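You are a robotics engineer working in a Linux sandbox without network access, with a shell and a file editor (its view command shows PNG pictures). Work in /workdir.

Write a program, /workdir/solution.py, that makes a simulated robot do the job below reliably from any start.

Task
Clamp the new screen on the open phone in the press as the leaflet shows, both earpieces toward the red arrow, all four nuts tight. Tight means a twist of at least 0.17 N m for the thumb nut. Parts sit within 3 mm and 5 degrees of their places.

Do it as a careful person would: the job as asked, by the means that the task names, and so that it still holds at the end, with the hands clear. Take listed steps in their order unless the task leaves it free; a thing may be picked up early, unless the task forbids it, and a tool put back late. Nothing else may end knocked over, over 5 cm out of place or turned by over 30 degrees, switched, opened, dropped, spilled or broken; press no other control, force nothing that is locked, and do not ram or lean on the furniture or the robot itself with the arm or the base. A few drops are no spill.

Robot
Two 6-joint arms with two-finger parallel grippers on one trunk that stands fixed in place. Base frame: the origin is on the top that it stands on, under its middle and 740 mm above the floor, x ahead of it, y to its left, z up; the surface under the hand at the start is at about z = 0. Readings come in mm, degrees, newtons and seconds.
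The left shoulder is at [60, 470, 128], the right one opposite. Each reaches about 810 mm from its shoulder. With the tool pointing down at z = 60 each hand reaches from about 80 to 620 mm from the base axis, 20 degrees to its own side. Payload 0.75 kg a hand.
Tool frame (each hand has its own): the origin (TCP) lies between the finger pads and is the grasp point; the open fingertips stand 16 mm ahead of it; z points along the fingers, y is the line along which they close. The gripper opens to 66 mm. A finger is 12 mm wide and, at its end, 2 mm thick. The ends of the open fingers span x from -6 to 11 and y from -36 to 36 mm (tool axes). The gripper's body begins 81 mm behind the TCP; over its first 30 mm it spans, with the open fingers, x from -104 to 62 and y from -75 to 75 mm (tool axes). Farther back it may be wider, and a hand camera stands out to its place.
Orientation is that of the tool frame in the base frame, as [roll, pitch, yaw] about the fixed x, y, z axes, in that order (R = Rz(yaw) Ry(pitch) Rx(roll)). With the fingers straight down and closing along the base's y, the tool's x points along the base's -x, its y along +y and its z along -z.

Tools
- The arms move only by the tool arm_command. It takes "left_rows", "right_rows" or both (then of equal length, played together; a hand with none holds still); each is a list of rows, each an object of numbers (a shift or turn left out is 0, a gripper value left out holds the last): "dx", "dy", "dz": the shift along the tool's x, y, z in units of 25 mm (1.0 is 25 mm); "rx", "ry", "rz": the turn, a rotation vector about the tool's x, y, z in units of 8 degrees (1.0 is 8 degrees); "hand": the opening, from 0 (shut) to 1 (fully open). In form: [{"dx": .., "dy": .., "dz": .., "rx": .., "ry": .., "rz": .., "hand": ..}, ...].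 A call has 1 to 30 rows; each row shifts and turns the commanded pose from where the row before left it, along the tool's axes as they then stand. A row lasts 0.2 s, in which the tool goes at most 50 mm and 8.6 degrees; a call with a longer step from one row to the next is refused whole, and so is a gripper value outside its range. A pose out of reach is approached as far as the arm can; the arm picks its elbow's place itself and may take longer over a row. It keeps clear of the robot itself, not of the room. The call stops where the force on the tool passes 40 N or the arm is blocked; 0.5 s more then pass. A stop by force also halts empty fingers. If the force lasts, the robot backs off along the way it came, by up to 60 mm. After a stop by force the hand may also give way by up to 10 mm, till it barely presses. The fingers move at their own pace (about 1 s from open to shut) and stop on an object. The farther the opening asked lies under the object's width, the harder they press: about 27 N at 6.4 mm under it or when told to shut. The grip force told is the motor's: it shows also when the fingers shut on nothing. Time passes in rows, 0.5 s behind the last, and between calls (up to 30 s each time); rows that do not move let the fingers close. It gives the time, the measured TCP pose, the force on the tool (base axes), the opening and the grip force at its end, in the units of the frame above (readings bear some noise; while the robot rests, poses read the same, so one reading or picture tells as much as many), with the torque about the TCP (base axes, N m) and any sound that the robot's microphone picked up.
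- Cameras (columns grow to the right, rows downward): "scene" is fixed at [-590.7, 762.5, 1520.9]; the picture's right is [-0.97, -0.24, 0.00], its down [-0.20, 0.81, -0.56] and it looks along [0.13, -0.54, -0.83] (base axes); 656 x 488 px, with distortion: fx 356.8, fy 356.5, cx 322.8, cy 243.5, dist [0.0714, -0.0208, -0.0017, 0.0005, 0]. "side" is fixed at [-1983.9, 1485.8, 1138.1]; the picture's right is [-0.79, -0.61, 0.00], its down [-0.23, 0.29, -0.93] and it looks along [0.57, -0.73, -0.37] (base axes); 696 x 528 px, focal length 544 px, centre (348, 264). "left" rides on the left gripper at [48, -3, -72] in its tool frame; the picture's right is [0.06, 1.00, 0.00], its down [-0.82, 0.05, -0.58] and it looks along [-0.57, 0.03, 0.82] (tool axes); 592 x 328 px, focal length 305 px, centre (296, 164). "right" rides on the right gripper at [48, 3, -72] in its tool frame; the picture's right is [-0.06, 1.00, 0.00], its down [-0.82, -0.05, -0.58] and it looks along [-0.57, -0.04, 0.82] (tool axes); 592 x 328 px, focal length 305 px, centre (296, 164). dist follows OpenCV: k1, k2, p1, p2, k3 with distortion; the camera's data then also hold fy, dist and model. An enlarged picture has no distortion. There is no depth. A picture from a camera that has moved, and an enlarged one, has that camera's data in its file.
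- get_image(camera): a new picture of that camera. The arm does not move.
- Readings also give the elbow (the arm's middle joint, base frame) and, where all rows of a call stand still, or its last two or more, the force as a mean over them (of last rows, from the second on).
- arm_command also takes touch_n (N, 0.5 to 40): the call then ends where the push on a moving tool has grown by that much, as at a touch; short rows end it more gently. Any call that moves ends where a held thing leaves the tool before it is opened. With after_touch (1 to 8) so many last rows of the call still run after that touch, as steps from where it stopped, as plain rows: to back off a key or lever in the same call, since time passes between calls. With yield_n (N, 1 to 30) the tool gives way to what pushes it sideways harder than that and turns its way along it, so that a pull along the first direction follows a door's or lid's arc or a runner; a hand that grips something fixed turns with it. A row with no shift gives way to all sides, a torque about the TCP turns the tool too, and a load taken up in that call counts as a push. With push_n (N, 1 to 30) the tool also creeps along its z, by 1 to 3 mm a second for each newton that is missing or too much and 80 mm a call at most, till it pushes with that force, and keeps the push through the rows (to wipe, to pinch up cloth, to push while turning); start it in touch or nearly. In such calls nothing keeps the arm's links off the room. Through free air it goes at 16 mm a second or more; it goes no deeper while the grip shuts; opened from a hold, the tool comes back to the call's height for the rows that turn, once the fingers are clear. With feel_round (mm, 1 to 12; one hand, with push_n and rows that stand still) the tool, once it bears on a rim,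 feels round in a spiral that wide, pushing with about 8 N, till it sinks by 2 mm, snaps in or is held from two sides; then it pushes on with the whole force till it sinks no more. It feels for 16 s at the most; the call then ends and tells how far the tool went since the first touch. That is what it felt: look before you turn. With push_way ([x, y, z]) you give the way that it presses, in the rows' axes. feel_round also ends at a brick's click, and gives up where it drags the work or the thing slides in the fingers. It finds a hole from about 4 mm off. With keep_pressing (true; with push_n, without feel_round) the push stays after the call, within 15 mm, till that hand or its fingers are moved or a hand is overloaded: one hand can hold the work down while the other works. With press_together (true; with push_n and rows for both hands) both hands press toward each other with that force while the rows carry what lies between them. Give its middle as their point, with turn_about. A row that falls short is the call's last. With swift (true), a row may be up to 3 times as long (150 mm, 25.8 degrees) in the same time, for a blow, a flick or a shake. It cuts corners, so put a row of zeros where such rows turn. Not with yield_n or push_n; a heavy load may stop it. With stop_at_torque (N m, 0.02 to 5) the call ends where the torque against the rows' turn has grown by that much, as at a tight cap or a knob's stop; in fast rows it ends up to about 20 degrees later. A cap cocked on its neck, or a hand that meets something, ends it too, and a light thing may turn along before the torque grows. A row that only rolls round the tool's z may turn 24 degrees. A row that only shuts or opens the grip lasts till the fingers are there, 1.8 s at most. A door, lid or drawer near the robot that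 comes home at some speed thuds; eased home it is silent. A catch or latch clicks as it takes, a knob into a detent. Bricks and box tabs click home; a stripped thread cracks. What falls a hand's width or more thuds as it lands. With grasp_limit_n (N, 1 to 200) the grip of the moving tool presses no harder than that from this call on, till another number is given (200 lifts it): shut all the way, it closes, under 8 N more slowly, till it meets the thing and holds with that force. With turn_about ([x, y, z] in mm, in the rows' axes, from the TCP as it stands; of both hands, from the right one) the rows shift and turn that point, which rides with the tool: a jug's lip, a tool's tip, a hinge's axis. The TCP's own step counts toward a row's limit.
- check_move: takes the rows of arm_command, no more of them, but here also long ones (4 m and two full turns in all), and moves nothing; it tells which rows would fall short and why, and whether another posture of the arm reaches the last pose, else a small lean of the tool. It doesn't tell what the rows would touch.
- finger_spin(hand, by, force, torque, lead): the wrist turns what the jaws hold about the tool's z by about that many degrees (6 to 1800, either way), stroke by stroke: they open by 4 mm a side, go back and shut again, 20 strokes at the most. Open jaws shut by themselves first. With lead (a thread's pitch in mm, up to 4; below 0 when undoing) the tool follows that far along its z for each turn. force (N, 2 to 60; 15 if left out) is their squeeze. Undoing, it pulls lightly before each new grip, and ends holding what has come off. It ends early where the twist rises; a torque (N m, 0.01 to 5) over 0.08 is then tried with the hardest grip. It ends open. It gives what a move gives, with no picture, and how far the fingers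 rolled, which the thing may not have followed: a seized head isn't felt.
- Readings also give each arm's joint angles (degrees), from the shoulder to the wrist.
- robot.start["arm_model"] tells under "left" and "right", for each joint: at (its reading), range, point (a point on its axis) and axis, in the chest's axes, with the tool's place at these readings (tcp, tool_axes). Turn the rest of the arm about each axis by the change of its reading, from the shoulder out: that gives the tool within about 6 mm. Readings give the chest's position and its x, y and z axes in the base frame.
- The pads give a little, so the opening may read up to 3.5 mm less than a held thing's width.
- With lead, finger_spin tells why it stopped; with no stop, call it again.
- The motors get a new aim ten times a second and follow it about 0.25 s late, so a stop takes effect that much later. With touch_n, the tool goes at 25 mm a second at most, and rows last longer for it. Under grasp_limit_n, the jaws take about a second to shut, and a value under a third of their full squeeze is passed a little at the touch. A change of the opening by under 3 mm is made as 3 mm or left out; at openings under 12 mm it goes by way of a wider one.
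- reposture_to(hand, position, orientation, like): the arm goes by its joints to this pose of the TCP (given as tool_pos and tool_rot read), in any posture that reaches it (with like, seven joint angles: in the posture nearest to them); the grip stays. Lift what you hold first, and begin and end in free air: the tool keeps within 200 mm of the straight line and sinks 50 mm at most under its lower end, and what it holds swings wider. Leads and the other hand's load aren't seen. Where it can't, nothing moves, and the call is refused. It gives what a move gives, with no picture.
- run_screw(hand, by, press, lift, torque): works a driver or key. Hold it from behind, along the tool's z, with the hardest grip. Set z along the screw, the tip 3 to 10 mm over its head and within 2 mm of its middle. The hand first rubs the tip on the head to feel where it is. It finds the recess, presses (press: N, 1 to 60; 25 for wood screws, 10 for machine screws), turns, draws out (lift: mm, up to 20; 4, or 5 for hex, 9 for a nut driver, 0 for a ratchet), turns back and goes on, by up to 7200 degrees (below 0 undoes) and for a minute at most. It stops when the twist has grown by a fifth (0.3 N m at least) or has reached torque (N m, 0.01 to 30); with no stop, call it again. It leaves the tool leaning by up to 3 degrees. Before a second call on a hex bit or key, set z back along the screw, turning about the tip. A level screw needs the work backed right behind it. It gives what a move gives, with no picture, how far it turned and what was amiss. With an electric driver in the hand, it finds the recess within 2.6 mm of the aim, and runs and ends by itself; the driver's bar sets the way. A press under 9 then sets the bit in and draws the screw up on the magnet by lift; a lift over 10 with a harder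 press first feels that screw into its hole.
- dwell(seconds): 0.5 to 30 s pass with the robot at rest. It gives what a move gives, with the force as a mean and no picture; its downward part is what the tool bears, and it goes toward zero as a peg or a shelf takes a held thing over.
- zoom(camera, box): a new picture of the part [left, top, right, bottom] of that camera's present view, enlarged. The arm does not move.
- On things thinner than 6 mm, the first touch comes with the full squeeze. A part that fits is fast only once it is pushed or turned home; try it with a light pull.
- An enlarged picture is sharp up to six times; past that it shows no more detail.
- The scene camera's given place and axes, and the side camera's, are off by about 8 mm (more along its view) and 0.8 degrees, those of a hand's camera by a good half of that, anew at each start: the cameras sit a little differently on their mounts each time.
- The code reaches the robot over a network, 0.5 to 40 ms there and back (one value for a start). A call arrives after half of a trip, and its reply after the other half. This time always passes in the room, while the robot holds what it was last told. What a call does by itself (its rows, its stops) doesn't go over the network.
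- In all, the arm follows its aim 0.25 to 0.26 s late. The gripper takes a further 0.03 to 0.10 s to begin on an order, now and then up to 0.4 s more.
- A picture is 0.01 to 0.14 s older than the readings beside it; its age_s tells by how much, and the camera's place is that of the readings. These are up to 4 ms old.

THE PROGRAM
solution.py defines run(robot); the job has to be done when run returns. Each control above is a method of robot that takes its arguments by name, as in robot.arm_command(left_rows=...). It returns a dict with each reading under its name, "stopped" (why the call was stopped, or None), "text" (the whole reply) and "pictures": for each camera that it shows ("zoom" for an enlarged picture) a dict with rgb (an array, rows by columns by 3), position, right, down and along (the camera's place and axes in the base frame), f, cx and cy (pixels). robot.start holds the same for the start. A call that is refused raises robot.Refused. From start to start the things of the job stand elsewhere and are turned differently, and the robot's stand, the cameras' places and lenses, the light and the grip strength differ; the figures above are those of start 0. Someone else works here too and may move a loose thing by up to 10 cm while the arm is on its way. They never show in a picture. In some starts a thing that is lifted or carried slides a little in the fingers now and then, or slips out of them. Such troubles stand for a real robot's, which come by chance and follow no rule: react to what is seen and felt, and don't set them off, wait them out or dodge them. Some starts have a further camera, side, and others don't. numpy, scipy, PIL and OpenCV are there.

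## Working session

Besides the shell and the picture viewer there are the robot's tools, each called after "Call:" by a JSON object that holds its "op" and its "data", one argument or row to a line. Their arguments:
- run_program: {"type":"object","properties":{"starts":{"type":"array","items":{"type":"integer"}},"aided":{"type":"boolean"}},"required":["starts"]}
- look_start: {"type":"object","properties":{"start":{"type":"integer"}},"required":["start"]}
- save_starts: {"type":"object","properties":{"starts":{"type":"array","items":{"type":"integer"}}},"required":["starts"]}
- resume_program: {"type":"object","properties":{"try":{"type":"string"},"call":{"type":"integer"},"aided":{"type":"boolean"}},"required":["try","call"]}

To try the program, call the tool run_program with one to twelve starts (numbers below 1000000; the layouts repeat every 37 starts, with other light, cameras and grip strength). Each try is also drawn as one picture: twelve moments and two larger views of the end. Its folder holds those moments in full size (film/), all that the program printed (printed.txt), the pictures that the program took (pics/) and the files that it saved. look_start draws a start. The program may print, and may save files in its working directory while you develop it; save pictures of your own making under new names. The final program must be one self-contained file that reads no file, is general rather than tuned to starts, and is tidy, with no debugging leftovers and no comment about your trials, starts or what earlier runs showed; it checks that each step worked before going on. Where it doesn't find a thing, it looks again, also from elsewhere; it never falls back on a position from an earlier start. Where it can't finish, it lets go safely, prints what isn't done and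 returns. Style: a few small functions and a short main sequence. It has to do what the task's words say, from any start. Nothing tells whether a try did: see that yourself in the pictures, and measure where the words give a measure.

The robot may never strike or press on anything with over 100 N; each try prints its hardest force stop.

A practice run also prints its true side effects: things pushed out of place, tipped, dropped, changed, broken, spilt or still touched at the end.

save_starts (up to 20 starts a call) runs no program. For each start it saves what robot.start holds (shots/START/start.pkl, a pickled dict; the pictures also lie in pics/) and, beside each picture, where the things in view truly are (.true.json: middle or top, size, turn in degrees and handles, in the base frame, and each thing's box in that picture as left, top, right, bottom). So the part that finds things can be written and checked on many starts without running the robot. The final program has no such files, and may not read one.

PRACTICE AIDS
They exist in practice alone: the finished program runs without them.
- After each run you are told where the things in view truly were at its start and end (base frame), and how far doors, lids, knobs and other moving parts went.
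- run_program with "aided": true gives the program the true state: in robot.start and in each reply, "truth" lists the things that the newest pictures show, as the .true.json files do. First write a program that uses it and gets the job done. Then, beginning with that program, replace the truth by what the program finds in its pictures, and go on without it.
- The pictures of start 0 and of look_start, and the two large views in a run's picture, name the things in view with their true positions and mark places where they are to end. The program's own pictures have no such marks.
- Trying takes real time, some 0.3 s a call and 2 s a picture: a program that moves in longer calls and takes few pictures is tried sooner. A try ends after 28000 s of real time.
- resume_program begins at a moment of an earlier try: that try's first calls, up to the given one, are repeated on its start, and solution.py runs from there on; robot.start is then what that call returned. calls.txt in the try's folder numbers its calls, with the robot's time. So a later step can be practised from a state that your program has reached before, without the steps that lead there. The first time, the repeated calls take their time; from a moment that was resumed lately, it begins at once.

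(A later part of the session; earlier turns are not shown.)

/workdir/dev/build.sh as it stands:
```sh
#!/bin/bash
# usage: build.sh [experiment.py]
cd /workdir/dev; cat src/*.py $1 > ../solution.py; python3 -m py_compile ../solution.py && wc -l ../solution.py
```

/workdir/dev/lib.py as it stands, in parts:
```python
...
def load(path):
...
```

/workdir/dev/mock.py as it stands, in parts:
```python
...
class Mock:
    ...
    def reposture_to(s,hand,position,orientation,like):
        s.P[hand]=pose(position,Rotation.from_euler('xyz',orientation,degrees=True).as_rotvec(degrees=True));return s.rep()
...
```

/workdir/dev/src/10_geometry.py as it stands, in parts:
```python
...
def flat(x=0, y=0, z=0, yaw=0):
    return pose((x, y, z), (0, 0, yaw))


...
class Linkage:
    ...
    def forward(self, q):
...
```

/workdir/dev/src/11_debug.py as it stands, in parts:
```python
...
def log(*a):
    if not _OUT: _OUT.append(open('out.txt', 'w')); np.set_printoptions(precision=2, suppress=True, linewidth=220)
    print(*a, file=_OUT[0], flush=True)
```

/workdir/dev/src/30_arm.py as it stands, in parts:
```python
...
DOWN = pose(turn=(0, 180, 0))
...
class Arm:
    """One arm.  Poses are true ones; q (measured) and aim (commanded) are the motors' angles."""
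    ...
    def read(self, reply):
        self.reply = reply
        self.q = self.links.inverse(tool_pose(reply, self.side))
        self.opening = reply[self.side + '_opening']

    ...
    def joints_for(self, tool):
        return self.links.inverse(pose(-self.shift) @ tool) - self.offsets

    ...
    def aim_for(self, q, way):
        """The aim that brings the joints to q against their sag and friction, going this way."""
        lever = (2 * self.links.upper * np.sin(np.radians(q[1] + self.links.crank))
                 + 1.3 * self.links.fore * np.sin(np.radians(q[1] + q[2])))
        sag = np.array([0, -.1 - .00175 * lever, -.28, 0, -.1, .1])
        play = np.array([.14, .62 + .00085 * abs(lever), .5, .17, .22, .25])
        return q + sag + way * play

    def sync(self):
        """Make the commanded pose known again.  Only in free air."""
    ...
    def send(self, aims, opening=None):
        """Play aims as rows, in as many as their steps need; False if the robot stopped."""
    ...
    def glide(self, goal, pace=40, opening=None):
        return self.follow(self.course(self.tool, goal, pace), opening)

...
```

View /workdir/runs/014_start2/film.png

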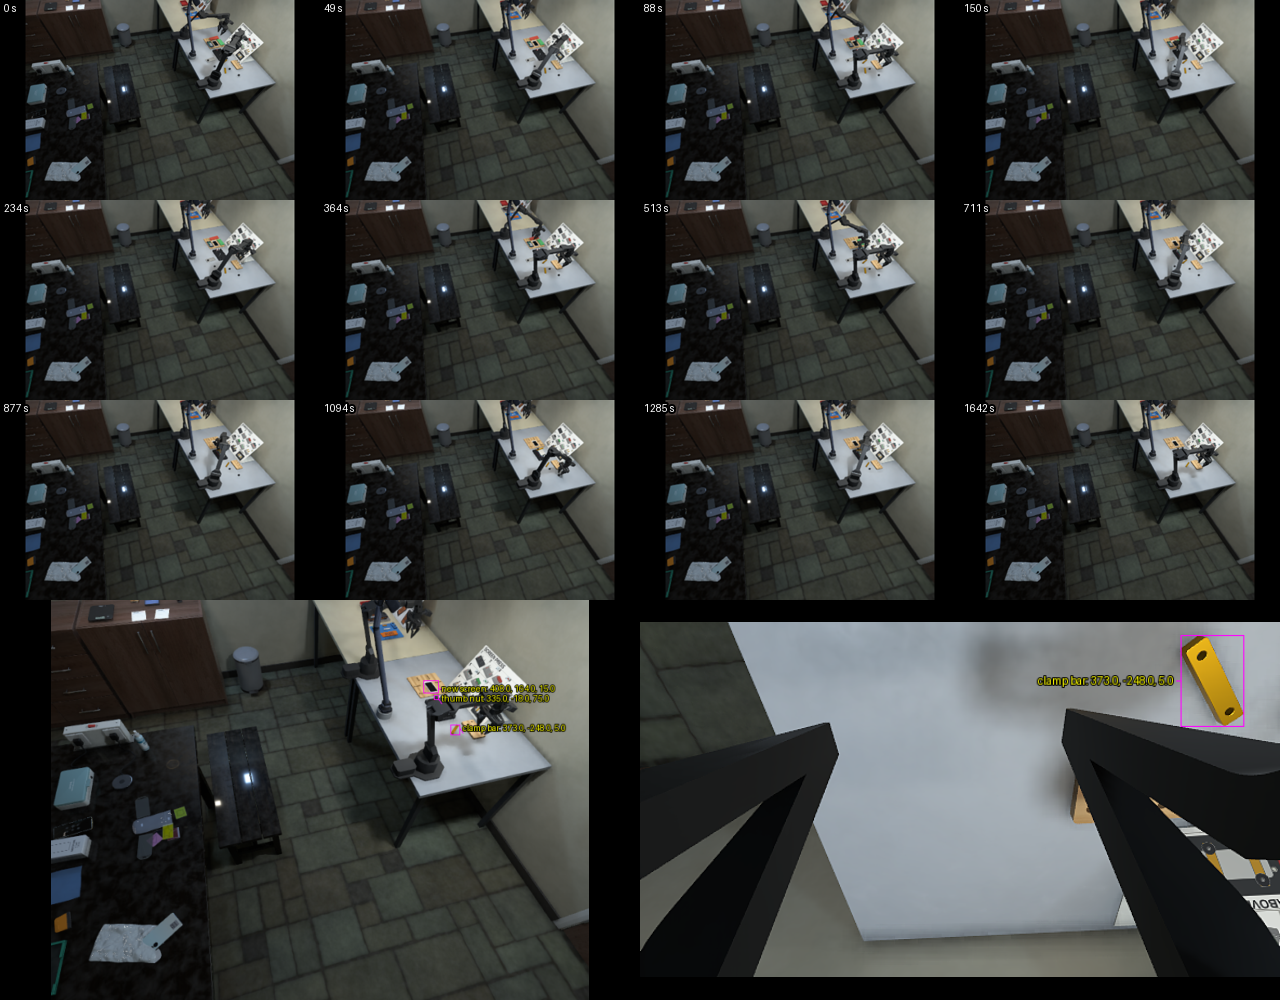

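```bash
cd /workdir; for s in 18 2; do grep -vE "hover|^(left|right|chest)" runs/014_start$s/out.txt | sed -E 's/ +/ /g; s/(hold (over|seated) \[[^]]*\] [0-9.]+ [0-9.]+) \[[^]]*\]/\1/' | cut -c1-170 | grep -v "press \[" | head -120; done | head -215; tail -5 runs/014_start2/calls.txt
```

```text
fingers True 8 53.9
fingers True 9 108.9
calibration [ 2.36 -0.95 -0.45 -2.18 -0.35 0.5 4.47 1.56 -3.38 -0.03 0.23 -8.14 0.09 -0.33 0.76 0.05 -1.87 0.89 0.54 0.03 0.4 -2.11 -0.74 -2.29 -6.35 -4.26 7.51 0.18 0.36
[217.36 44.05 18. 0. 0. 89.55] [215. 45. 18.]
 src guide pin [-1.3 5.15 0.29 0.04 0.05 0.01] z 48.3 0.75
pick guide pin right grip [ 0.52 -0.3 -5.45 -2.09 -7.82 -29.95] 22.0 [52.08 20.83 98.64 -2.71 51.01 -7.71] [79.16 53.19 40.49 -6.91 76.97 21.14] 127.6
 down [-0.39 -1.2 -0.2 ]
 shut 8.6 [-0.36 -0.82 -0.51]
 hold over [ 0.74 -0.18 6.81 -0.18 0.49 -0. ] 0.32 10.0 abs [ -2.74 0.21 -12.52 -1.72 7.98 -29.98] 8.6
 probe 0 [-0.47 0.21 7.99] gate 12 [0.2, 3.4, -1.9]
 seat [ 1.26 -0.28 7.65] [0.0, 3.5, 13.6]
 more [ 1.23 -0.43 7.65] [4.4, 24.4, 8.1]
 hold seated [-0.16 -0.56 0.52 0.88 0.25 0. ] 0.21 7.0 abs [ -2.95 -0.35 -13.02 -2.52 8.46 -29.92] 8.6
 dst guide pin [ 0.56 -0.38 0.89 -0.1 -0.46 -0.01] z 50.9 0.74
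 src guide pin [-1.24 5.62 -0.08 -0.02 0.24 0.01] z 47.9 0.76
pick guide pin right grip [ 0.52 -0.3 -5.45 -2.09 -7.82 -29.95] 22.0 [ 48.65 16.32 105.86 -2.26 48.51 -11.47] [76.37 56.08 34.92 -6.51 79.54 18.21] 180.8
 down [-2.31 0.31 -1.66]
 shut 8.6 [-1.28 0.3 -1.96]
 hold over [ 0.1 -0.03 -1.49 -0.63 -0.02 -0.01] 0.18 7.0 abs [ -0.71 0.03 -5.88 -1.44 7.49 -29.98] 8.6
 probe 0 [-1.69 -0.41 6.08] gate 12 [6.8, 27.7, 2.8]
 seat [-1.49 0.44 -0.66] [-3.6, -13.0, -3.0]
 more [-1.3 0.4 -0.75] [7.0, 27.4, 8.6]
 hold seated [ 0.28 -0.61 1.06 -0.1 -2.45 0.02] 0.4 14.0 abs [ -1.39 -0.35 -6.86 -1.99 5.07 -29.96] 8.6
 dst guide pin [ 0.28 -0.11 1.31 -0.04 -0.08 0.02] z 51.3 0.83
 src guide pin [-1.03 6.14 -0.42 0.08 -0.03 0.01] z 47.6 0.77
pick guide pin right grip [ 0.75 -1.3 -5.6 -0. -0. -60. ] 22.0 [ 45.65 16.22 105.7 -4.38 56.4 16.79] [ 74.69 29.27 83.82 -4.47 65.2 -13.66] 247.5
 down [-1.4 -0.45 -0.99]
 shut 8.6 [-1.19 -1.34 -2.64]
 hold over [-0.07 -0.41 -0.17 -0.75 -0.32 -0. ] 0.87 26.0 abs [ -0.5 -0.26 -8.08 0.59 -0.82 -59.99] 8.6
 probe 0 [-0.19 0.31 11.75] gate 12 [0.5, 0.6, 12.5]
 probe 1 [ 0.78 0.21 11.6 ] gate 12 [1.4, 5.4, 13.7]
 probe 2 [ 0.26 0.16 11.17] gate 12 [0.7, -0.1, 11.9]
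 probe 3 [ 0.1 2.24 11.35] gate 12 [2.5, 5.0, 14.6]
 probe 4 [ 0.5 1.58 11.1 ] gate 12 [2.0, 10.9, 13.8]
 probe 5 [-0.38 0.61 10.79] gate 12 [3.9, 13.0, 14.4]
 seat [ 1.33 -2.86 9.17] [1.6, 7.8, 18.9]
 more [ 1.6 -3.43 8.97] [2.9, 13.3, 14.7]
 hold seated [-0.15 -0.77 0.52 0.67 0.19 0.02] 0.28 8.0 abs [ -1.08 -0.78 -8.61 0.08 -0.3 -60.02] 8.6
 dst guide pin [-0.58 0.8 3.12 0.64 -2.37 -0. ] z 53.1 0.35
 src guide pin [-1.2 6.72 -0.16 -0.07 -0. -0. ] z 47.8 0.78
pick guide pin right grip [ 0.75 -1.3 -5.6 -0. -0. -60. ] 22.0 [ 41.46 12.08 111.92 -4.52 54.23 12.69] [ 71.39 30.96 80.9 -4.47 66.42 -16.96] 343.3
 down [-1.09 -1.93 -2.11]
 shut 8.6 [-1.49 -1.72 -2.59]
 hold over [ 0.47 -1.18 2.45 -0.45 0.29 0.02] 0.14 4.0 abs [ -1.69 -0.18 -10.68 1.14 -0.98 -60.01] 8.6
 probe 0 [ 0.8 -0.5 5.79] gate 12 [0.6, 6.6, 6.5]
 seat [ 0.96 -1.18 2.87] [4.3, 12.1, 19.2]
 more [ 0.91 -1.24 2.84] [4.2, 10.4, 14.3]
 hold seated [ 0.92 -0.61 -0.18 -0.78 -0.94 0.01] 0.17 5.0 abs [ -2.68 0.31 -10.52 1.36 -2.24 -60.02] 8.6
 dst guide pin [ 0.2 0.75 0.39 0.01 -0.24 -0.01] z 50.4 0.77
 src bed [-2.16 1.34 -0.93 -0.66 0.53 -0.36] z 21.1 0.8
pick bed left grip [ 1.5 0. 9.6 0. -0. 0. ] 66 [-25.76 -10.62 143.2 0.99 47.93 -21.81] [-70.42 26.87 89.32 2.11 64.11 22.86] 408.9
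 down [ 0.01 0.54 -1.07]
 shut 54.7 [-0.19 0.65 -1.57]
 hold over [0.29 2.78 0.38 1.03 0.21 0.95] 0.26 15.0 abs [ 1.02 2.78 7.65 -1.03 0.14 -0.95] 54.7
 probe 0 [-2.43 1.9 44.89] gate 52.4 [0.9, -3.5, 5.5]
 seat [0.73 4.5 9.98] [1.3, -1.4, 27.4]
 more [ 1.25 4.91 10.18] [-5.6, 10.8, 10.4]
 hold seated [-0.3 -0.27 -1.32 -2.48 -1.33 -1.59] 0.64 38.0 abs [ 1.31 2.53 8.98 1.44 -1.19 0.65] 54.7
 dst bed [ 1.37 0.93 5.61 -1.28 -5.49 -0.01] z 31.6 0.68
 src phone [-1.32 -2.24 0.23 -1.78 -0.04 -0.51] z 22.2 0.86
pick phone left grip [ -1.5 0. 12.6 0. -0. 180. ] 66 [ -58.94 -7.89 139.28 0.08 49.84 -144.26] [-70.42 25.95 88.54 2.11 65.81 22.86] 474.1
 down [ 2. -0.2 -1.43]
 shut 57.2 [ 2.11 -0.1 -1.63]
 hold over [-1.19 -0.47 -1.73 0.86 0.09 0.5 ] 0.95 62.0 abs [ 0.28 0.47 12.75 0.25 -1.35 179.49] 57.2
 probe 0 [ 0.89 -1.48 35.97] gate 44.4 [0.8, -0.3, 4.8]
 seat [-1.12 -1.16 1.76] [0.2, -7.0, 15.1]
 more [-1.22 -1.16 1.66] [-3.1, 5.7, 9.8]
 hold seated [-1.4 1.35 -1.74 2.19 2.32 -0.66] 0.35 23.0 abs [ -1.13 -0.89 14.48 3.41 4.77 -179.77] 57.4
 dst phone [ 1.3 -0.85 4.24 1.81 5.01 -0.66] z 38.2 0.51
 src screen [-1.21 -2.31 -0.34 -1.3 0.04 -0.44] z 16.2 0.81
pick screen left grip [ -1.5 0. 11.9 0. -0. 180. ] 66 [ -46.01 1.14 130.29 0.92 49.84 -131.96] [-70.42 25.77 88.37 2.11 66.17 22.86] 531.8
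 down [ 1.12 -1.14 0.92]
 shut 56.8 [ 1.22 -1.13 0.62]
 hold over [-0.55 -0.09 -0.65 0.5 -0.08 0.26] 0.91 58.0 abs [ -0.13 0.09 13.18 0.48 -0.78 179.74] 56.8
 probe 0 [-0.95 -1.35 29.8 ] gate 36.4 [0.9, -2.6, 7.0]
 seat [-4.26 -1.39 6.26] [-0.2, -4.9, 19.3]
 more [-4.49 -1.4 6.27] [-1.4, 2.0, 13.0]
 hold seated [ 0.08 0.2 0.39 -1.62 0.15 -1.91] 0.46 28.0 abs [ -0.05 -0.11 12.79 -0.23 -1.74 -178.33] 56.4
 dst screen [-1.82 -0.39 3.43 0.32 2.09 -0.78] z 40.4 0.42
 src pad [-0.9 -2.46 -1.19 -0.64 0.25 -0.5 ] z 20.8 0.85
pick pad left grip [ 1.5 0. 12.6 0. -0. 0. ] 66 [-37.62 9.77 117.03 1.87 54.16 55.85] [-70.42 25.09 87.68 2.11 67.54 22.86] 590.4
 down [ 1.18 -0.48 1.35]
 shut 54.5 [1.35 0.35 0.83]
 hold over [ 0.91 -1.11 -0.06 0.2 0.41 0.46] 0.67 40.0 abs [ 0.12 -1.11 13.49 -0.2 -0.07 -0.46] 54.5
 probe 0 [ 1.1 1.56 29.51] gate 33.4 [0.3, -4.4, 8.3]
 seat [4.38 0.99 4.05] [-1.3, 0.4, 14.1]
 more [4.58 0.99 4.05] [-4.7, 10.0, 9.5]
 hold seated [ 2.94 1.37 -1.02 1.17 -5.87 -0.27] 0.95 58.0 abs [-2.81 0.28 14.5 -1.4 -5.94 -0.18] 54.5
 dst pad [ 3.18 1.45 5.21 -1.7 -5.7 -0.05] z 50.2 0.93
 src pressure plate [-1.12 6.47 -1.38 0.27 -0.69 -0.53] z 6.6 0.39
pick pressure plate right grip [ 1.5 0. 12.6 0. -0. 0. ] 66 [ 21.24 5.01 127.67 -3.47 45.73 -75.7 ] [ 75.29 42.25 56.58 -4.47 79.45 -13.05] 649.3
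 down [-2.9 -2.6 -1.12]
 shut 57.4 [-3.35 -2.68 -1.89]
 hold over [ 0.46 0.11 -2.07 1.03 -0.78 1.09] 0.49 32.0 abs [-1.37 0.11 12.75 -1.02 -1.31 -1.1 ] 57.4
 probe 0 [-3.56 0.14 18.02] gate 25.4 [0.9, 7.4, 3.4]
 seat [-4.14 0.25 7.62] [3.2, 13.5, 23.0]
 more [-4.51 0.16 7.65] [7.2, 24.1, 8.6]
 hold seated [ 0.78 -0.36 2.1 -0.53 -1.38 -1.06] 0.84 56.0 abs [-2.11 -0.28 10.64 -0.51 -2.69 -0.02] 57.4
 dst pressure plate [-5.06 -1.81 2.89 1.98 1.76 0.87] z 55.9 0.61
 src clamp bar [-2.11 5.6 -0.07 4.03 0.35 -0.35] z 9.9 0.65
pick clamp bar right grip [-0.59 0. 10.96 0. -8. 0. ] 30.0 [ 89.99 4.73 128.22 -9.71 37.47 57.66] [ 79.09 50.91 39.23 -12.28 86.4 80.9 ] 709.4
 down [-0.13 -3.96 -1.73]
 shut 16.9 [ 2.5 -6.16 -2.04]
 rooms [ 4.19 17. 17. 17. ]
 hold over [ 0.41 0.74 7.39 0.69 -1.55 0.28] 0.37 28.0 abs [-2.44 0.74 2.17 -0.71 5.64 -0.24] 16.7
 probe 0 [-0.56 -0.32 11.38] gate 17.4 [6.5, 30.6, 9.7]
 seat [-0.06 0.24 8.08] [2.9, 13.1, 11.8]
 more [0.02 0.64 8.03] [3.0, 22.2, 8.2]
 hold seated [-0.56 -0.43 -1.78 0.04 -5.16 0.76] 0.41 31.0 abs [-1.71 0.34 3.9 -0.79 0.47 -0.97] 16.7
 dst clamp bar [ 0.22 0.57 1.63 -4.82 0.48 0.06] z 64.6 0.6
 src clamp bar [ 1.1 -8.1 -0.71 2.97 -0.12 -0.35] z 9.3 0.69
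pick clamp bar right grip [ -1.5 0. 12.9 0. -0. 180. ] 30.0 [ 54.01 -17.95 152.4 -8.4 42.75 -18.65] [73.85 33.12 70.83 -4.47 74.33 75.5 ] 764.5
 down [-0.48 -3.17 -1.31]
 shut 16.9 [-0.87 -3.58 -1.81]
 hold over [-0.48 0.19 -0.78 -0.34 -0.27 -0.06] 0.7 59.0 abs [ -2.88 -0.19 11.81 1.26 -0.53 -179.94] 16.7
 probe 0 [0.89 0.85 8.82] gate 17.4 [0.9, 4.7, 8.8]
 seat [-0.19 -0.9 5.51] [3.0, 8.2, 21.3]
 more [-0.51 -1.03 5.15] [4.0, 13.1, 14.6]
 hold seated [-0.37 0.01 0.59 0.95 -3.57 0.28] 0.65 56.0 abs [ -3.23 -0.21 11.22 4.33 -0.97 179.72] 16.9
 dst clamp bar [-1.45 -1.55 5.92 -0.71 -5.23 -0.26] z 68.9 0.75
fingers True 6 56.1
fingers True 9 109.7
calibration [ 3.35 2.7 0.92 -0.1 -0.14 0.22 2.26 -1.85 0.33 -5.81 2.7 0.12 -0.07 0.27 0.14 -0.06 -1.71 0.51 1.64 -0.36 0.45 -2.5 1.84 0.74 -0.06 0.66 0.36 -0.14 0.66 -0.2
[368.35 -52.3 18. 0. 0. 90.92] [365. -55. 18.]
 src guide pin [ 2.14 0.73 0.15 0. -0.05 -0. ] z 48.2 0.82
pick guide pin right grip [ -0. -1.5 -5.6 -0. -0. -90. ] 22.0 [29.81 36.08 72.1 -2.22 73.57 29.37] [59.03 50.96 44.23 -2.26 86.58 -2.33] 127.1
 down [-0.8 -0.56 -1.9 ]
 shut 8.6 [-2.11 -0.55 -4.75]
 hold over [-0.43 0.37 -0.96 -0.74 -0.16 -0.01] 0.91 20.0 abs [ -0.18 -0.43 -9.39 0.78 -1.02 -89.99] 8.6
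 probe 0 [-0.14 -0.86 3.01] gate 12 [3.4, 7.4, 5.3]
 seat [-0.17 -1.16 -0.5 ] [7.9, 12.2, 13.4]
 more [-0.26 -1.21 -0.5 ] [11.5, 18.8, 6.2]
 hold seated [ 0.21 -0.12 0.17 0.24 0.45 -0. ] 0.5 12.0 abs [ -0.3 -0.22 -9.56 0.94 -0.48 -89.98] 8.6
 dst guide pin [-0.23 -0.25 0.67 -0.29 -0.11 0.01] z 50.7 0.71
 src guide pin [ 2.05 0.61 -0.08 1.08 0.43 0. ] z 47.9 0.72
pick guide pin right grip [ 0.3 -0.52 -5.45 -4.19 -7.25 -59.9 ] 22.0 [25.77 28.25 86.11 -1.47 60.59 -5.02] [57.81 47.88 50.42 -6. 76.36 27.23] 189.3
 down [-1.54 0.1 -1.46]
 shut 8.6 [-1.53 0.08 -2.45]
 hold over [-0.14 0.04 0.44 -0.9 -0.15 0.01] 0.41 11.0 abs [ -1.67 -0.1 -8.22 -3.35 6.46 -59.95] 8.6
 probe 0 [-0.34 0.11 4.68] gate 12 [5.1, 7.7, 6.6]
 seat [-0.18 0.07 0.8 ] [8.8, 14.3, 15.8]
 more [-0.23 -0.13 0.71] [12.5, 18.6, 15.8]
 hold seated [ 0.15 -0.22 -0.22 0.1 0.25 -0. ] 0.35 9.0 abs [ -1.91 -0.08 -7.97 -3.31 6.74 -59.96] 8.6
 dst guide pin [ 0.2 -0.73 0.33 0.03 -0.12 0.01] z 50.3 0.8
 src guide pin [ 1.95 -0.16 0.02 0.21 0.11 -0. ] z 48.0 0.68
pick guide pin right grip [ 0.75 -1.3 -5.6 -0. -0. -60. ] 22.0 [21.91 30.08 82.67 -2.29 69.25 -8.51] [50.1 26.93 87.65 -2.26 67.19 18.75] 240.2
 down [ 1.17 -0.01 -0.76]
 shut 8.6 [ 1.27 0.27 -2.44]
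 hold over [-0.49 0.02 0.31 -1.2 -0.81 -0. ] 0.92 24.0 abs [ 3.03 -0.41 -8.34 0.76 -1.53 -60. ] 8.6
 probe 0 [ 0.36 -0.33 6.4 ] gate 12 [0.0, 0.7, 7.5]
 seat [ 0.12 -0.37 0.6 ] [1.3, 1.4, 14.9]
 more [ 0.12 -0.37 0.5 ] [0.7, 0.9, 13.8]
 hold seated [ 0.28 -0.42 -0.84 -0.21 0.36 -0. ] 0.48 13.0 abs [ 2.51 -0.38 -7.52 1.14 -1.32 -59.99] 8.6
 dst guide pin [-0.06 0.22 -0.15 -0.11 0.01 -0.01] z 49.9 0.82
 src guide pin [ 2.28 -0.55 -0.25 0.08 0.05 -0.01] z 47.8 0.79
pick guide pin right grip [ 0.75 -1.3 -5.6 -0. -0. -60. ] 22.0 [ 17.57 27.82 86.61 -2.29 67.43 -12.83] [47.49 30.42 81.68 -2.26 69.67 16.13] 292.9
 down [ 0.19 1.36 -1.41]
 shut 8.6 [ 1. 1.24 -1.88]
 hold over [-0.47 0.31 0.97 -1.03 -0.28 -0.1 ] 0.89 25.0 abs [ 3.5 -0.25 -8.44 0.79 -0.8 -59.89] 8.6
 probe 0 [ 0.03 -0.24 7.28] gate 12 [3.2, 2.2, 7.7]
 seat [ 0.2 -0.38 0.59] [6.3, 6.1, 17.0]
 more [ 0.2 -0.38 0.59] [2.5, 1.6, 12.9]
 hold seated [ 0.28 -0.37 -0.66 0.73 0.53 -0. ] 0.55 16.0 abs [ 3.02 -0.19 -7.79 0.4 0.07 -59.89] 8.6
 dst guide pin [ 0.2 0.04 -0.25 0.03 -0.03 0.01] z 49.8 0.86
 src bed [-8.25 1.86 0.17 -5.18 -6.82 1.09] z 21.4 0.81
pick bed left grip [-6.67 0. 10.14 0. 16. 0. ] 66 [-28.58 26.03 92.78 -0.02 68.25 -25.56] [ -58.74 50.98 47.44 -6.55 66.23 -146.37] 351.9
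 down [-0.68 0.49 -0.79]
 shut 54.7 [-0.58 0.4 -1.09]
 hold over [ 0.29 0.59 -4.44 -2.48 -0.52 0.13] 0.71 49.0 abs [-11.1 0.59 10.94 2.48 -16.43 0.22] 54.7
 probe 0 [ 3. 1.32 37.23] gate 52.4 [12.2, -20.3, 0.3]
 seat [ 2.92 -0.53 7.22] [-0.9, 0.5, 14.3]
 more [ 2.91 -0.56 7.34] [1.6, -5.0, 1.8]
 hold seated [-1.29 -1.19 -1.94 -0.89 -0.19 -4.03] 0.44 30.0 abs [-10.39 -0.69 13.11 2.78 -16.7 4.35] 54.7
 dst bed [ 4.74 -2.15 2.85 1.42 -0.42 -2.19] z 28.8 0.25
 src phone [-0.17 -7.65 -1.04 0.54 -0.09 0.54] z 21.0 0.68
pick phone left grip [ 5.74 0. 11.58 0. 16. 0. ] 66 [-55.91 27.1 91.64 12.63 72.22 31.48] [ -58.07 47.45 52.29 -6.81 65.02 -145.42] 418.9
 down [ 0.43 0.78 -1.71]
 shut 57.3 [ 0.53 1.01 -2.02]
 hold over [ 0.73 0.28 -0.78 -0.9 -1.17 -0.14] 0.86 54.0 abs [ 0.97 0.28 11.05 0.87 -17.25 0.27] 57.3
 probe 0 [ 0.83 -1.08 42.73] gate 44.4 [7.3, -13.2, 6.2]
 probe 1 [ 0.57 -0.61 43.18] gate 44.4 [6.1, -11.1, 4.7]
 probe 2 [-0.97 -2.52 46.29] gate 44.4 [7.4, -12.1, 3.0]
 probe 3 [ 0.07 -0.2 48.52] gate 44.4 [7.7, -12.0, 4.1]
 probe 4 [ 0.3 -2.07 43.99] gate 44.4 [6.3, -11.3, 2.9]
 probe 5 [-1.12 -1.73 47.56] gate 44.4 [4.9, -6.7, 2.8]
 seat [-4.54 -7.88 10.9 ] [9.3, -11.3, 17.7]
 more [-6.6 -9.12 16. ] [-5.2, 9.8, 8.6]
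 hold seated [ 1.34 -0.88 -4.79 0.08 -0.5 0.04] 0.0 0.0 abs [ -1.72 -0.68 15.21 0.8 -17.76 0.21] 19.8
 dst phone [-4.3 -4.8 3.09 -0.39 -1.5 4.26] z 37.1 0.14
NO PLAN screen [411.35 166.7 16.5 0. 0. -90. ]
 src pad [-3.42 -6.51 -0.11 0.15 -0.19 0.99] z 21.9 0.74
pick pad left grip [ -2.86 0. 12.41 0. -16. 0. ] 66 [-31.61 33.1 80.85 -13.72 56.54 65.95] [-58.23 47.63 49.67 -6.61 67.41 33.99] 552.5
 down [ 0.8 -0.52 -0.55]
 shut 54.4 [ 0.85 -0.63 -2.03]
 hold over [ 5.72 0.37 -2.85 -0.11 -0.15 0.32] 1.0 68.0 abs [-4. 0.37 14.9 0.07 15.87 -0.33] 54.4
 probe 0 [ 0.16 1.08 29.21] gate 33.4 [9.7, -14.3, 7.3]
 seat [1.89 1.44 3.78] [1.7, -4.0, 10.8]
 more [2.51 1.26 1.65] [-10.9, 15.9, 0.1]
 hold seated [-0.43 0.76 1.22 0.29 0.36 2.73] 0.37 25.0 abs [-3.91 1.14 13.61 -0.6 16.23 -3. ] 54.4
 dst pad [-1.62 0.52 4.78 -0.76 7.67 -0.75] z 49.8 0.75
 src pressure plate [ 2.02 0.47 -1.06 0.89 -0.06 0.47] z 6.9 0.65
pick pressure plate right grip [ -1.5 0. 12.6 0. -0. 180. ] 66 [ 67.5 18.98 106.35 -2.73 57.26 60.86] [ 53.87 37.42 65.14 -2.26 79.21 -37.49] 620.7
 down [ 0.15 1.38 -0.6 ]
 shut 57.3 [ 0.05 1.08 -1.72]
 hold over [-1.36 0.28 -0.6 -0.95 0.54 0.04] 0.92 59.0 abs [ 0.3 -0.28 11.5 -0.96 1.49 179.95] 57.3
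 probe 0 [-0.74 0.83 16.03] gate 25.4 [4.2, 3.9, 5.8]
 seat [-3.26 0.71 1.67] [1.3, 4.2, 12.0]
 more [-3.33 0.67 1.46] [-11.5, -16.1, 5.2]
 hold seated [-0.84 -0.12 -0.15 -0.95 2.7 1.1 ] 0.4 25.0 abs [ -0.55 -0.15 11.64 -5.18 2.95 178.77] 57.3
 dst pressure plate [-2.46 1.05 2.12 1. 3.86 -0.15] z 55.1 0.49
 src clamp bar [-0.04 0.3 -0.63 -3.09 -0.07 0.5 ] z 9.4 0.65
pick clamp bar right grip [ -1.5 0. 12.9 0. -0. 180. ] 30.0 [ 28.72 1.75 131.24 0.88 50.81 -41.32] [56.05 44.86 49.64 -2.26 87.27 54.69] 674.2
 down [0.93 0.43 0.06]
 shut 17.0 [ 0.93 0.53 -0.23]
 hold over [ 0.08 0.26 -0.17 0.89 0.81 0.01] 0.77 48.0 abs [ 2.41 -0.26 12.87 -1.38 -1.39 179.98] 17.0
797 1637.2 s arm_command
798 1638.0 s arm_command
799 1638.0 s zoom
800 1641.4 s arm_command
801 1642.2 s arm_command
```

```bash
cd /workdir/dev; cat > b8.py <<'EOF'
from lib import *
for st in (3,4):
    L=pickle.load(open(f'../runs/013_start{st}/log.pkl','rb'))
    q=np.array([l[5] for l in L]);aim=np.array([l[4] for l in L]);m=np.array([l[0] for l in L])
    for j in range(3):
        st_=np.arange(.03,.3,.0002);c=abs(np.exp(2j*np.pi*q[:,j][:,None]/st_).mean(0));print(st,j,st_[c.argmax()].round(4),c.max().round(2),end=' | ')
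    print()
    for k in range(6):print(k,(q-aim)[m==k].mean(0),(q-aim)[m==k].std(0))
print(np.c_[(aim-aim[m==4].mean(0))[m==4],(q-aim)[m==4]])
EOF
python b8.py; grep -c . ../runs/013_start3/calls.txt; head -4 ../runs/013_start3/calls.txt
```

```text
3 0 0.0306 0.19 | 3 1 0.0608 0.31 | 3 2 0.231 0.18 | 
0 [ 0.01 -0.03  0.98 -0.26 -0.24  0.06] [0.09 0.21 0.35 0.09 0.26 0.1 ]
1 [-0.12  0.08  0.96 -0.24 -0.3  -0.1 ] [0.08 0.12 0.18 0.11 0.13 0.08]
2 [-0.    0.1  -0.01 -0.13  0.26  0.11] [0.15 0.18 0.32 0.13 0.17 0.23]
3 [-0.06  0.38 -0.26 -0.16  0.39  0.02] [0.12 0.19 0.31 0.09 0.25 0.13]
4 [ 0.02  1.63 -0.09 -0.09  0.29 -0.03] [0.07 0.12 0.2  0.11 0.14 0.1 ]
5 [-0.05  0.57  0.19 -0.05  0.22  0.32] [0.06 0.09 0.13 0.06 0.12 0.11]
4 0 0.0386 0.2 | 4 1 0.0338 0.21 | 4 2 0.0676 0.24 | 
0 [-0.11  0.01  1.15 -0.25 -0.37 -0.1 ] [0.12 0.24 0.37 0.09 0.22 0.13]
1 [-0.06  0.12  1.02 -0.22 -0.3  -0.09] [0.11 0.23 0.37 0.11 0.26 0.23]
2 [-0.05  0.09  0.03 -0.05  0.31  0.01] [0.26 0.25 0.43 0.1  0.31 0.31]
3 [-0.1   0.36 -0.15 -0.01  0.31  0.02] [0.13 0.18 0.3  0.09 0.16 0.2 ]
4 [-0.02  1.65  0.12 -0.04  0.18  0.22] [0.1  0.1  0.18 0.07 0.17 0.11]
5 [-0.05  0.7   0.26 -0.1   0.05  0.41] [0.1  0.13 0.26 0.06 0.21 0.13]
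[[-0.03 -0.04 -0.11  0.    0.15 -0.03  0.09  1.69  0.04  0.    0.45  0.39]
 [ 0.25 -0.42  0.7  -0.   -0.27  0.25 -0.11  1.62 -0.03  0.    0.38  0.19]
 [ 0.08 -0.42  0.63 -0.   -0.21  0.08  0.08  1.68  0.01 -0.1   0.28  0.3 ]
 [-0.06  0.03 -0.16  0.    0.13 -0.06 -0.02  1.61  0.12 -0.    0.25  0.28]
 [-0.11 -0.02 -0.25  0.    0.27 -0.11 -0.03  1.73 -0.02 -0.    0.37  0.27]
 [-0.13 -0.17  0.13  0.    0.04 -0.13  0.18  1.75 -0.07 -0.1   0.2   0.4 ]
 [-0.04  0.09 -0.07  0.   -0.02 -0.04  0.11  1.46  0.47  0.    0.05  0.41]
 [-0.26  0.14 -0.12  0.   -0.02 -0.26 -0.    1.63  0.22 -0.1   0.13  0.21]
 [-0.2  -0.04 -0.06  0.    0.11 -0.2  -0.06  1.61  0.24  0.1   0.03  0.22]
 [ 0.12 -0.03  0.14 -0.   -0.11  0.12 -0.1   1.62  0.03 -0.    0.34  0.1 ]
 [ 0.04 -0.11  0.62 -0.   -0.51  0.04 -0.17  1.63  0.33 -0.1  -0.18  0.04]
 [-0.1   0.74 -1.17  0.    0.42 -0.1  -0.09  1.53  0.23 -0.    0.03  0.11]
 [-0.01  0.23 -0.08  0.   -0.15 -0.01 -0.11  1.57  0.26 -0.    0.15  0.09]
 [ 0.12  0.12 -0.21 -0.    0.09  0.12 -0.06  1.83  0.03 -0.1   0.02  0.16]
 [ 0.06 -0.09  0.23 -0.   -0.14  0.06 -0.09  1.59  0.2  -0.2   0.18  0.24]
 [ 0.02  0.08 -0.1  -0.    0.02  0.02  0.06  1.61  0.26 -0.1   0.02  0.28]
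 [-0.04 -0.36  0.66  0.   -0.3  -0.04 -0.19  1.69  0.3  -0.    0.08  0.02]
 [ 0.01  0.16 -0.57 -0.    0.41  0.01  0.03  1.59  0.21 -0.1  -0.02  0.25]
 [ 0.03  0.01  0.04 -0.   -0.05  0.03 -0.01  1.88 -0.29  0.1   0.39  0.18]
 [ 0.25  0.12 -0.25 -0.    0.13  0.25  0.04  1.75 -0.14 -0.1   0.37  0.25]]
123
1 0.8 s reposture_to
2 3.3 s arm_command
3 4.1 s reposture_to
4 5.3 s arm_command
```

```bash
cd /workdir/dev; cat > e6.py <<'EOF'

def run(robot):
    rng=np.random.default_rng(1);L=[]
    def go(a,aim):
        goal=a.links.forward(aim);turn=Rotation.from_matrix(goal[:3,:3]).as_euler('xyz',degrees=True)
        a.read(robot.reposture_to(hand=a.side,position=goal[:3,3].tolist(),orientation=turn.tolist(),like=list(a.reply[a.side+'_joint angles'])));a.aim=aim
    a=Arm(robot,'right' if int(robot.start['right_tool_pos'][0]*10)%2 else 'left');a.sync();log(a.side)
    P=flat(250,-40,150,90);a.glide(P@DOWN);a.sync()
    S=np.array([1,1,-1,1,1,1.])
    for mode in range(6):
      for k in range(14):
        G=P@flat(*rng.normal(0,1.2,3))@DOWN;t=a.joints_for(G);p=a.q;aim=a.aim_for(t,S);c=a.reply['clock']
        if mode==0: go(a,a.aim_for(t-S*.6,-S));go(a,aim)
        if mode==1: a.send([a.aim_for(t-S*.6,-S)]*2);go(a,aim)
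        if mode==2: go(a,a.aim_for(t-S*1.5,-S));go(a,aim)
        if mode==3: go(a,a.aim_for(t-S*.6,-S));a.send([aim]*6)
        if mode==4: go(a,a.aim_for(t-S*.6,-S));a.send([aim])
        if mode==5: go(a,a.aim_for(t,np.sign(t-p)))
        q1=a.q;a.read(robot.dwell(seconds=.5))
        L.append((mode,G,t,p,a.aim,q1,a.q,a.tool,a.reply['clock']-c))
    pickle.dump(L,open('log.pkl','wb'))
EOF
./build.sh e6.py; cat > b9.py <<'EOF'
from lib import *
for d in sorted(glob.glob(f'../runs/{sys.argv[1]}_*')):
    L=pickle.load(open(d+'/log.pkl','rb'));print(open(d+'/out.txt').read()[:200])
    m,G,t,p,aim,q1,q,T,dt=[np.array(x) for x in zip(*L)]
    for k in np.unique(m):
        s=m==k;print(k,(q-t)[s].mean(0),(q-t)[s].std(0),'xyz',(T-G)[s,:3,3].mean(0),(T-G)[s,:3,3].std(0),'creep',abs(q-q1)[s].max().round(2),dt[s].mean().round(1))
EOF
```

```text
812 ../solution.py
```

Call:
{"op": "run_program", "data": {
  "starts": [3,4,6]
}}

```text
start 3: the program ran to its end; ended at 229 s after 241 calls; force stops 0; side effects: none; picture: runs/015_start3/film.png
truly, at the start (base frame, mm): press bed middle [408.0, 374.0, 18.0], turned 0.0 degrees; open phone middle [330.0, 264.0, 18.0], turned -90.0 degrees; new screen middle [408.0, 264.0, 15.0], turned -90.0 degrees; press pad middle [486.0, 264.0, 18.0], turned -90.0 degrees; pressure plate middle [185.0, 43.0, 4.0], turned -106.0 degrees; guide pin middle [498.0, -124.0, 26.0], turned 90.0 degrees; guide pin middle [498.0, -162.0, 26.0], turned 90.0 degrees; guide pin middle [498.0, -200.0, 26.0], turned 90.0 degrees; guide pin middle [498.0, -238.0, 26.0], turned 90.0 degrees; clamp bar middle [242.0, -295.0, 5.0], turned -175.0 degrees; clamp bar middle [445.0, -34.0, 5.0], turned 5.0 degrees; thumb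 nut middle [323.0, -220.0, 7.0], turned 130.0 degrees; thumb nut middle [428.0, -286.0, 7.0], turned 32.0 degrees; thumb nut middle [480.0, -332.0, 7.0], turned -125.0 degrees; thumb nut middle [194.0, 54.0, 15.0], turned 166.0 degrees; leaflet middle [633.0, 66.0, 133.0], turned -90.0 degrees
truly, at the end (base frame, mm): press bed middle [408.0, 374.0, 18.0], turned 0.0 degrees; open phone middle [330.0, 264.0, 18.0], turned -90.0 degrees; new screen middle [408.0, 264.0, 15.0], turned -90.0 degrees; press pad middle [486.0, 264.0, 18.0], turned -90.0 degrees; pressure plate middle [185.0, 43.0, 4.0], turned -106.0 degrees; guide pin middle [498.0, -124.0, 26.0], turned 90.0 degrees; guide pin middle [498.0, -162.0, 26.0], turned 90.0 degrees; guide pin middle [498.0, -200.0, 26.0], turned 90.0 degrees; guide pin middle [498.0, -238.0, 26.0], turned 90.0 degrees; clamp bar middle [242.0, -295.0, 5.0], turned -175.0 degrees; clamp bar middle [445.0, -34.0, 5.0], turned 5.0 degrees; thumb nut middle [323.0, -220.0, 7.0], turned 130.0 degrees; thumb nut middle [428.0, -286.0, 7.0], turned 32.0 degrees; thumb nut middle [480.0, -332.0, 7.0], turned -125.0 degrees; thumb nut middle [194.0, 54.0, 15.0], turned 166.0 degrees; leaflet middle [633.0, 66.0, 133.0], turned -90.0 degrees

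start 4: the program ran to its end; ended at 223 s after 241 calls; force stops 0; side effects: none; picture: runs/015_start4/film.png
truly, at the start (base frame, mm): press bed middle [308.0, 374.0, 18.0], turned 0.0 degrees; open phone middle [230.0, 264.0, 18.0], turned -90.0 degrees; new screen middle [308.0, 264.0, 15.0], turned -90.0 degrees; press pad middle [386.0, 264.0, 18.0], turned -90.0 degrees; pressure plate middle [219.0, -127.0, 4.0], turned -85.0 degrees; guide pin middle [398.0, -124.0, 26.0], turned 90.0 degrees; guide pin middle [398.0, -162.0, 26.0], turned 90.0 degrees; guide pin middle [398.0, -200.0, 26.0], turned 90.0 degrees; guide pin middle [398.0, -238.0, 26.0], turned 90.0 degrees; clamp bar middle [167.0, -313.0, 5.0], turned -7.0 degrees; clamp bar middle [447.0, -311.0, 5.0], turned -46.0 degrees; thumb nut middle [103.0, -91.0, 7.0], turned 25.0 degrees; thumb nut middle [344.0, 70.0, 7.0], turned -26.0 degrees; thumb nut middle [130.0, -207.0, 7.0], turned -160.0 degrees; thumb nut middle [302.0, -322.0, 7.0], turned 173.0 degrees; leaflet middle [531.0, 56.0, 133.0], turned -89.0 degrees
truly, at the end (base frame, mm): press bed middle [308.0, 374.0, 18.0], turned 0.0 degrees; open phone middle [230.0, 264.0, 18.0], turned -90.0 degrees; new screen middle [308.0, 264.0, 15.0], turned -90.0 degrees; press pad middle [386.0, 264.0, 18.0], turned -90.0 degrees; pressure plate middle [219.0, -127.0, 4.0], turned -85.0 degrees; guide pin middle [398.0, -124.0, 26.0], turned 90.0 degrees; guide pin middle [398.0, -162.0, 26.0], turned 90.0 degrees; guide pin middle [398.0, -200.0, 26.0], turned 90.0 degrees; guide pin middle [398.0, -238.0, 26.0], turned 90.0 degrees; clamp bar middle [167.0, -313.0, 5.0], turned -7.0 degrees; clamp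 bar middle [447.0, -311.0, 5.0], turned -46.0 degrees; thumb nut middle [103.0, -91.0, 7.0], turned 25.0 degrees; thumb nut middle [344.0, 70.0, 7.0], turned -26.0 degrees; thumb nut middle [130.0, -207.0, 7.0], turned -160.0 degrees; leaflet middle [531.0, 56.0, 133.0], turned -89.0 degrees

start 6: the program ran to its end; ended at 230 s after 241 calls; force stops 0; side effects: none; picture: runs/015_start6/film.png
truly, at the start (base frame, mm): press bed middle [258.0, 274.0, 18.0], turned 0.0 degrees; open phone middle [180.0, 164.0, 18.0], turned -90.0 degrees; new screen middle [258.0, 164.0, 15.0], turned -90.0 degrees; press pad middle [336.0, 164.0, 18.0], turned -90.0 degrees; pressure plate middle [185.0, -240.0, 4.0], turned 118.0 degrees; guide pin middle [348.0, -224.0, 26.0], turned 90.0 degrees; guide pin middle [348.0, -262.0, 26.0], turned 90.0 degrees; guide pin middle [348.0, -300.0, 26.0], turned 90.0 degrees; guide pin middle [348.0, -338.0, 26.0], turned 90.0 degrees; clamp bar middle [333.0, -37.0, 5.0], turned -42.0 degrees; clamp bar middle [182.0, -368.0, 5.0], turned 103.0 degrees; thumb nut middle [327.0, -440.0, 7.0], turned 105.0 degrees; thumb nut middle [98.0, -189.0, 7.0], turned -138.0 degrees; thumb nut middle [278.0, -399.0, 7.0], turned 71.0 degrees; thumb nut middle [363.0, -45.0, 7.0], turned -170.0 degrees; leaflet middle [487.0, -56.0, 133.0], turned -90.0 degrees
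truly, at the end (base frame, mm): press bed middle [258.0, 274.0, 18.0], turned 0.0 degrees; open phone middle [180.0, 164.0, 18.0], turned -90.0 degrees; new screen middle [258.0, 164.0, 15.0], turned -90.0 degrees; press pad middle [336.0, 164.0, 18.0], turned -90.0 degrees; pressure plate middle [185.0, -240.0, 4.0], turned 118.0 degrees; guide pin middle [348.0, -224.0, 26.0], turned 90.0 degrees; guide pin middle [348.0, -262.0, 26.0], turned 90.0 degrees; guide pin middle [348.0, -300.0, 26.0], turned 90.0 degrees; guide pin middle [348.0, -338.0, 26.0], turned 90.0 degrees; clamp bar middle [333.0, -37.0, 5.0], turned -42.0 degrees; clamp bar middle [182.0, -368.0, 5.0], turned 103.0 degrees; thumb nut middle [327.0, -440.0, 7.0], turned 105.0 degrees; thumb nut middle [98.0, -189.0, 7.0], turned -138.0 degrees; thumb nut middle [278.0, -399.0, 7.0], turned 71.0 degrees; thumb nut middle [363.0, -45.0, 7.0], turned -170.0 degrees; leaflet middle [487.0, -56.0, 133.0], turned -90.0 degrees
```

```bash
cd /workdir/dev; python b9.py 015
```

```text
left

0 [ 0.02  0.21 -0.21  0.06  0.02  0.15] [0.05 0.2  0.33 0.14 0.24 0.1 ] xyz [ 0.55 -0.43 -0.9 ] [0.33 0.27 0.5 ] creep 0.87 2.6
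1 [ 0.02  0.13 -0.07  0.1  -0.08  0.15] [0.04 0.15 0.26 0.11 0.2  0.07] xyz [ 0.69 -0.3  -0.92] [0.23 0.23 0.35] creep 0.31 2.8
2 [ 0.01  0.19 -0.19  0.03  0.    0.25] [0.05 0.15 0.24 0.11 0.17 0.06] xyz [ 0.43 -0.46 -0.87] [0.25 0.21 0.32] creep 0.5 2.7
3 [ 0.01  0.13 -0.12  0.09 -0.04  0.14] [0.08 0.23 0.39 0.14 0.23 0.15] xyz [ 0.54 -0.36 -0.63] [0.71 0.33 1.  ] creep 0.15 3.6
4 [ 0.02  0.32 -0.37  0.12  0.09  0.24] [0.08 0.32 0.55 0.11 0.29 0.09] xyz [ 0.88 -0.56 -1.13] [0.85 0.73 0.62] creep 0.75 2.6
5 [ 0.03 -0.05  0.18 -0.04 -0.18  0.04] [0.06 0.32 0.44 0.15 0.25 0.04] xyz [ 0.16 -0.06 -0.43] [0.56 0.73 3.06] creep 0.49 1.8
right

0 [ 0.07  0.1   0.02  0.01 -0.09  0.11] [0.06 0.11 0.17 0.16 0.18 0.15] xyz [-0.47  0.52 -0.93] [0.29 0.27 0.2 ] creep 0.59 2.6
1 [ 0.08  0.09  0.04  0.07 -0.15  0.26] [0.05 0.09 0.17 0.14 0.18 0.17] xyz [-0.62  0.73 -0.93] [0.39 0.23 0.27] creep 0.46 2.7
2 [ 0.06  0.09  0.06  0.04 -0.19  0.18] [0.08 0.07 0.15 0.12 0.16 0.24] xyz [-0.4   0.68 -1.  ] [0.34 0.24 0.3 ] creep 0.42 2.6
3 [ 0.06  0.17 -0.06  0.08 -0.08  0.14] [0.12 0.13 0.28 0.1  0.28 0.22] xyz [-0.45  0.83 -1.08] [0.67 0.75 1.13] creep 0.11 3.5
4 [ 0.04  0.03  0.14  0.01 -0.22  0.1 ] [0.11 0.24 0.36 0.12 0.27 0.17] xyz [-0.29  0.34 -0.95] [0.78 0.73 0.68] creep 0.41 2.5
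5 [ 0.02 -0.03  0.06 -0.04 -0.08  0.04] [0.07 0.2  0.23 0.13 0.21 0.14] xyz [ 0.01 -0.01 -0.05] [0.65 0.58 1.61] creep 0.42 1.8
left

0 [ 0.05  0.11 -0.09  0.09 -0.02  0.35] [0.05 0.14 0.24 0.11 0.18 0.05] xyz [ 0.87 -0.07 -0.63] [0.31 0.15 0.38] creep 0.47 2.6
1 [ 0.04  0.15 -0.16  0.16  0.01  0.29] [0.05 0.2  0.26 0.11 0.19 0.09] xyz [ 1.04 -0.09 -0.62] [0.31 0.22 0.86] creep 0.81 2.8
2 [ 0.05  0.11 -0.09  0.1  -0.05  0.28] [0.04 0.18 0.31 0.09 0.24 0.1 ] xyz [ 0.92 -0.14 -0.58] [0.24 0.28 0.27] creep 0.47 2.7
3 [ 0.07 -0.08  0.24  0.09 -0.28  0.32] [0.06 0.28 0.47 0.14 0.27 0.05] xyz [ 1.04  0.1  -0.43] [0.63 0.51 1.13] creep 0.14 3.6
4 [ 0.09  0.24 -0.31  0.06  0.06  0.29] [0.08 0.34 0.55 0.08 0.37 0.1 ] xyz [ 1.26 -0.31 -0.63] [0.87 0.5  0.91] creep 0.77 2.6
5 [ 0.01 -0.01  0.06  0.09 -0.09  0.12] [0.07 0.23 0.28 0.13 0.16 0.18] xyz [ 0.44  0.03 -0.19] [0.7  0.45 1.25] creep 0.46 1.8
```

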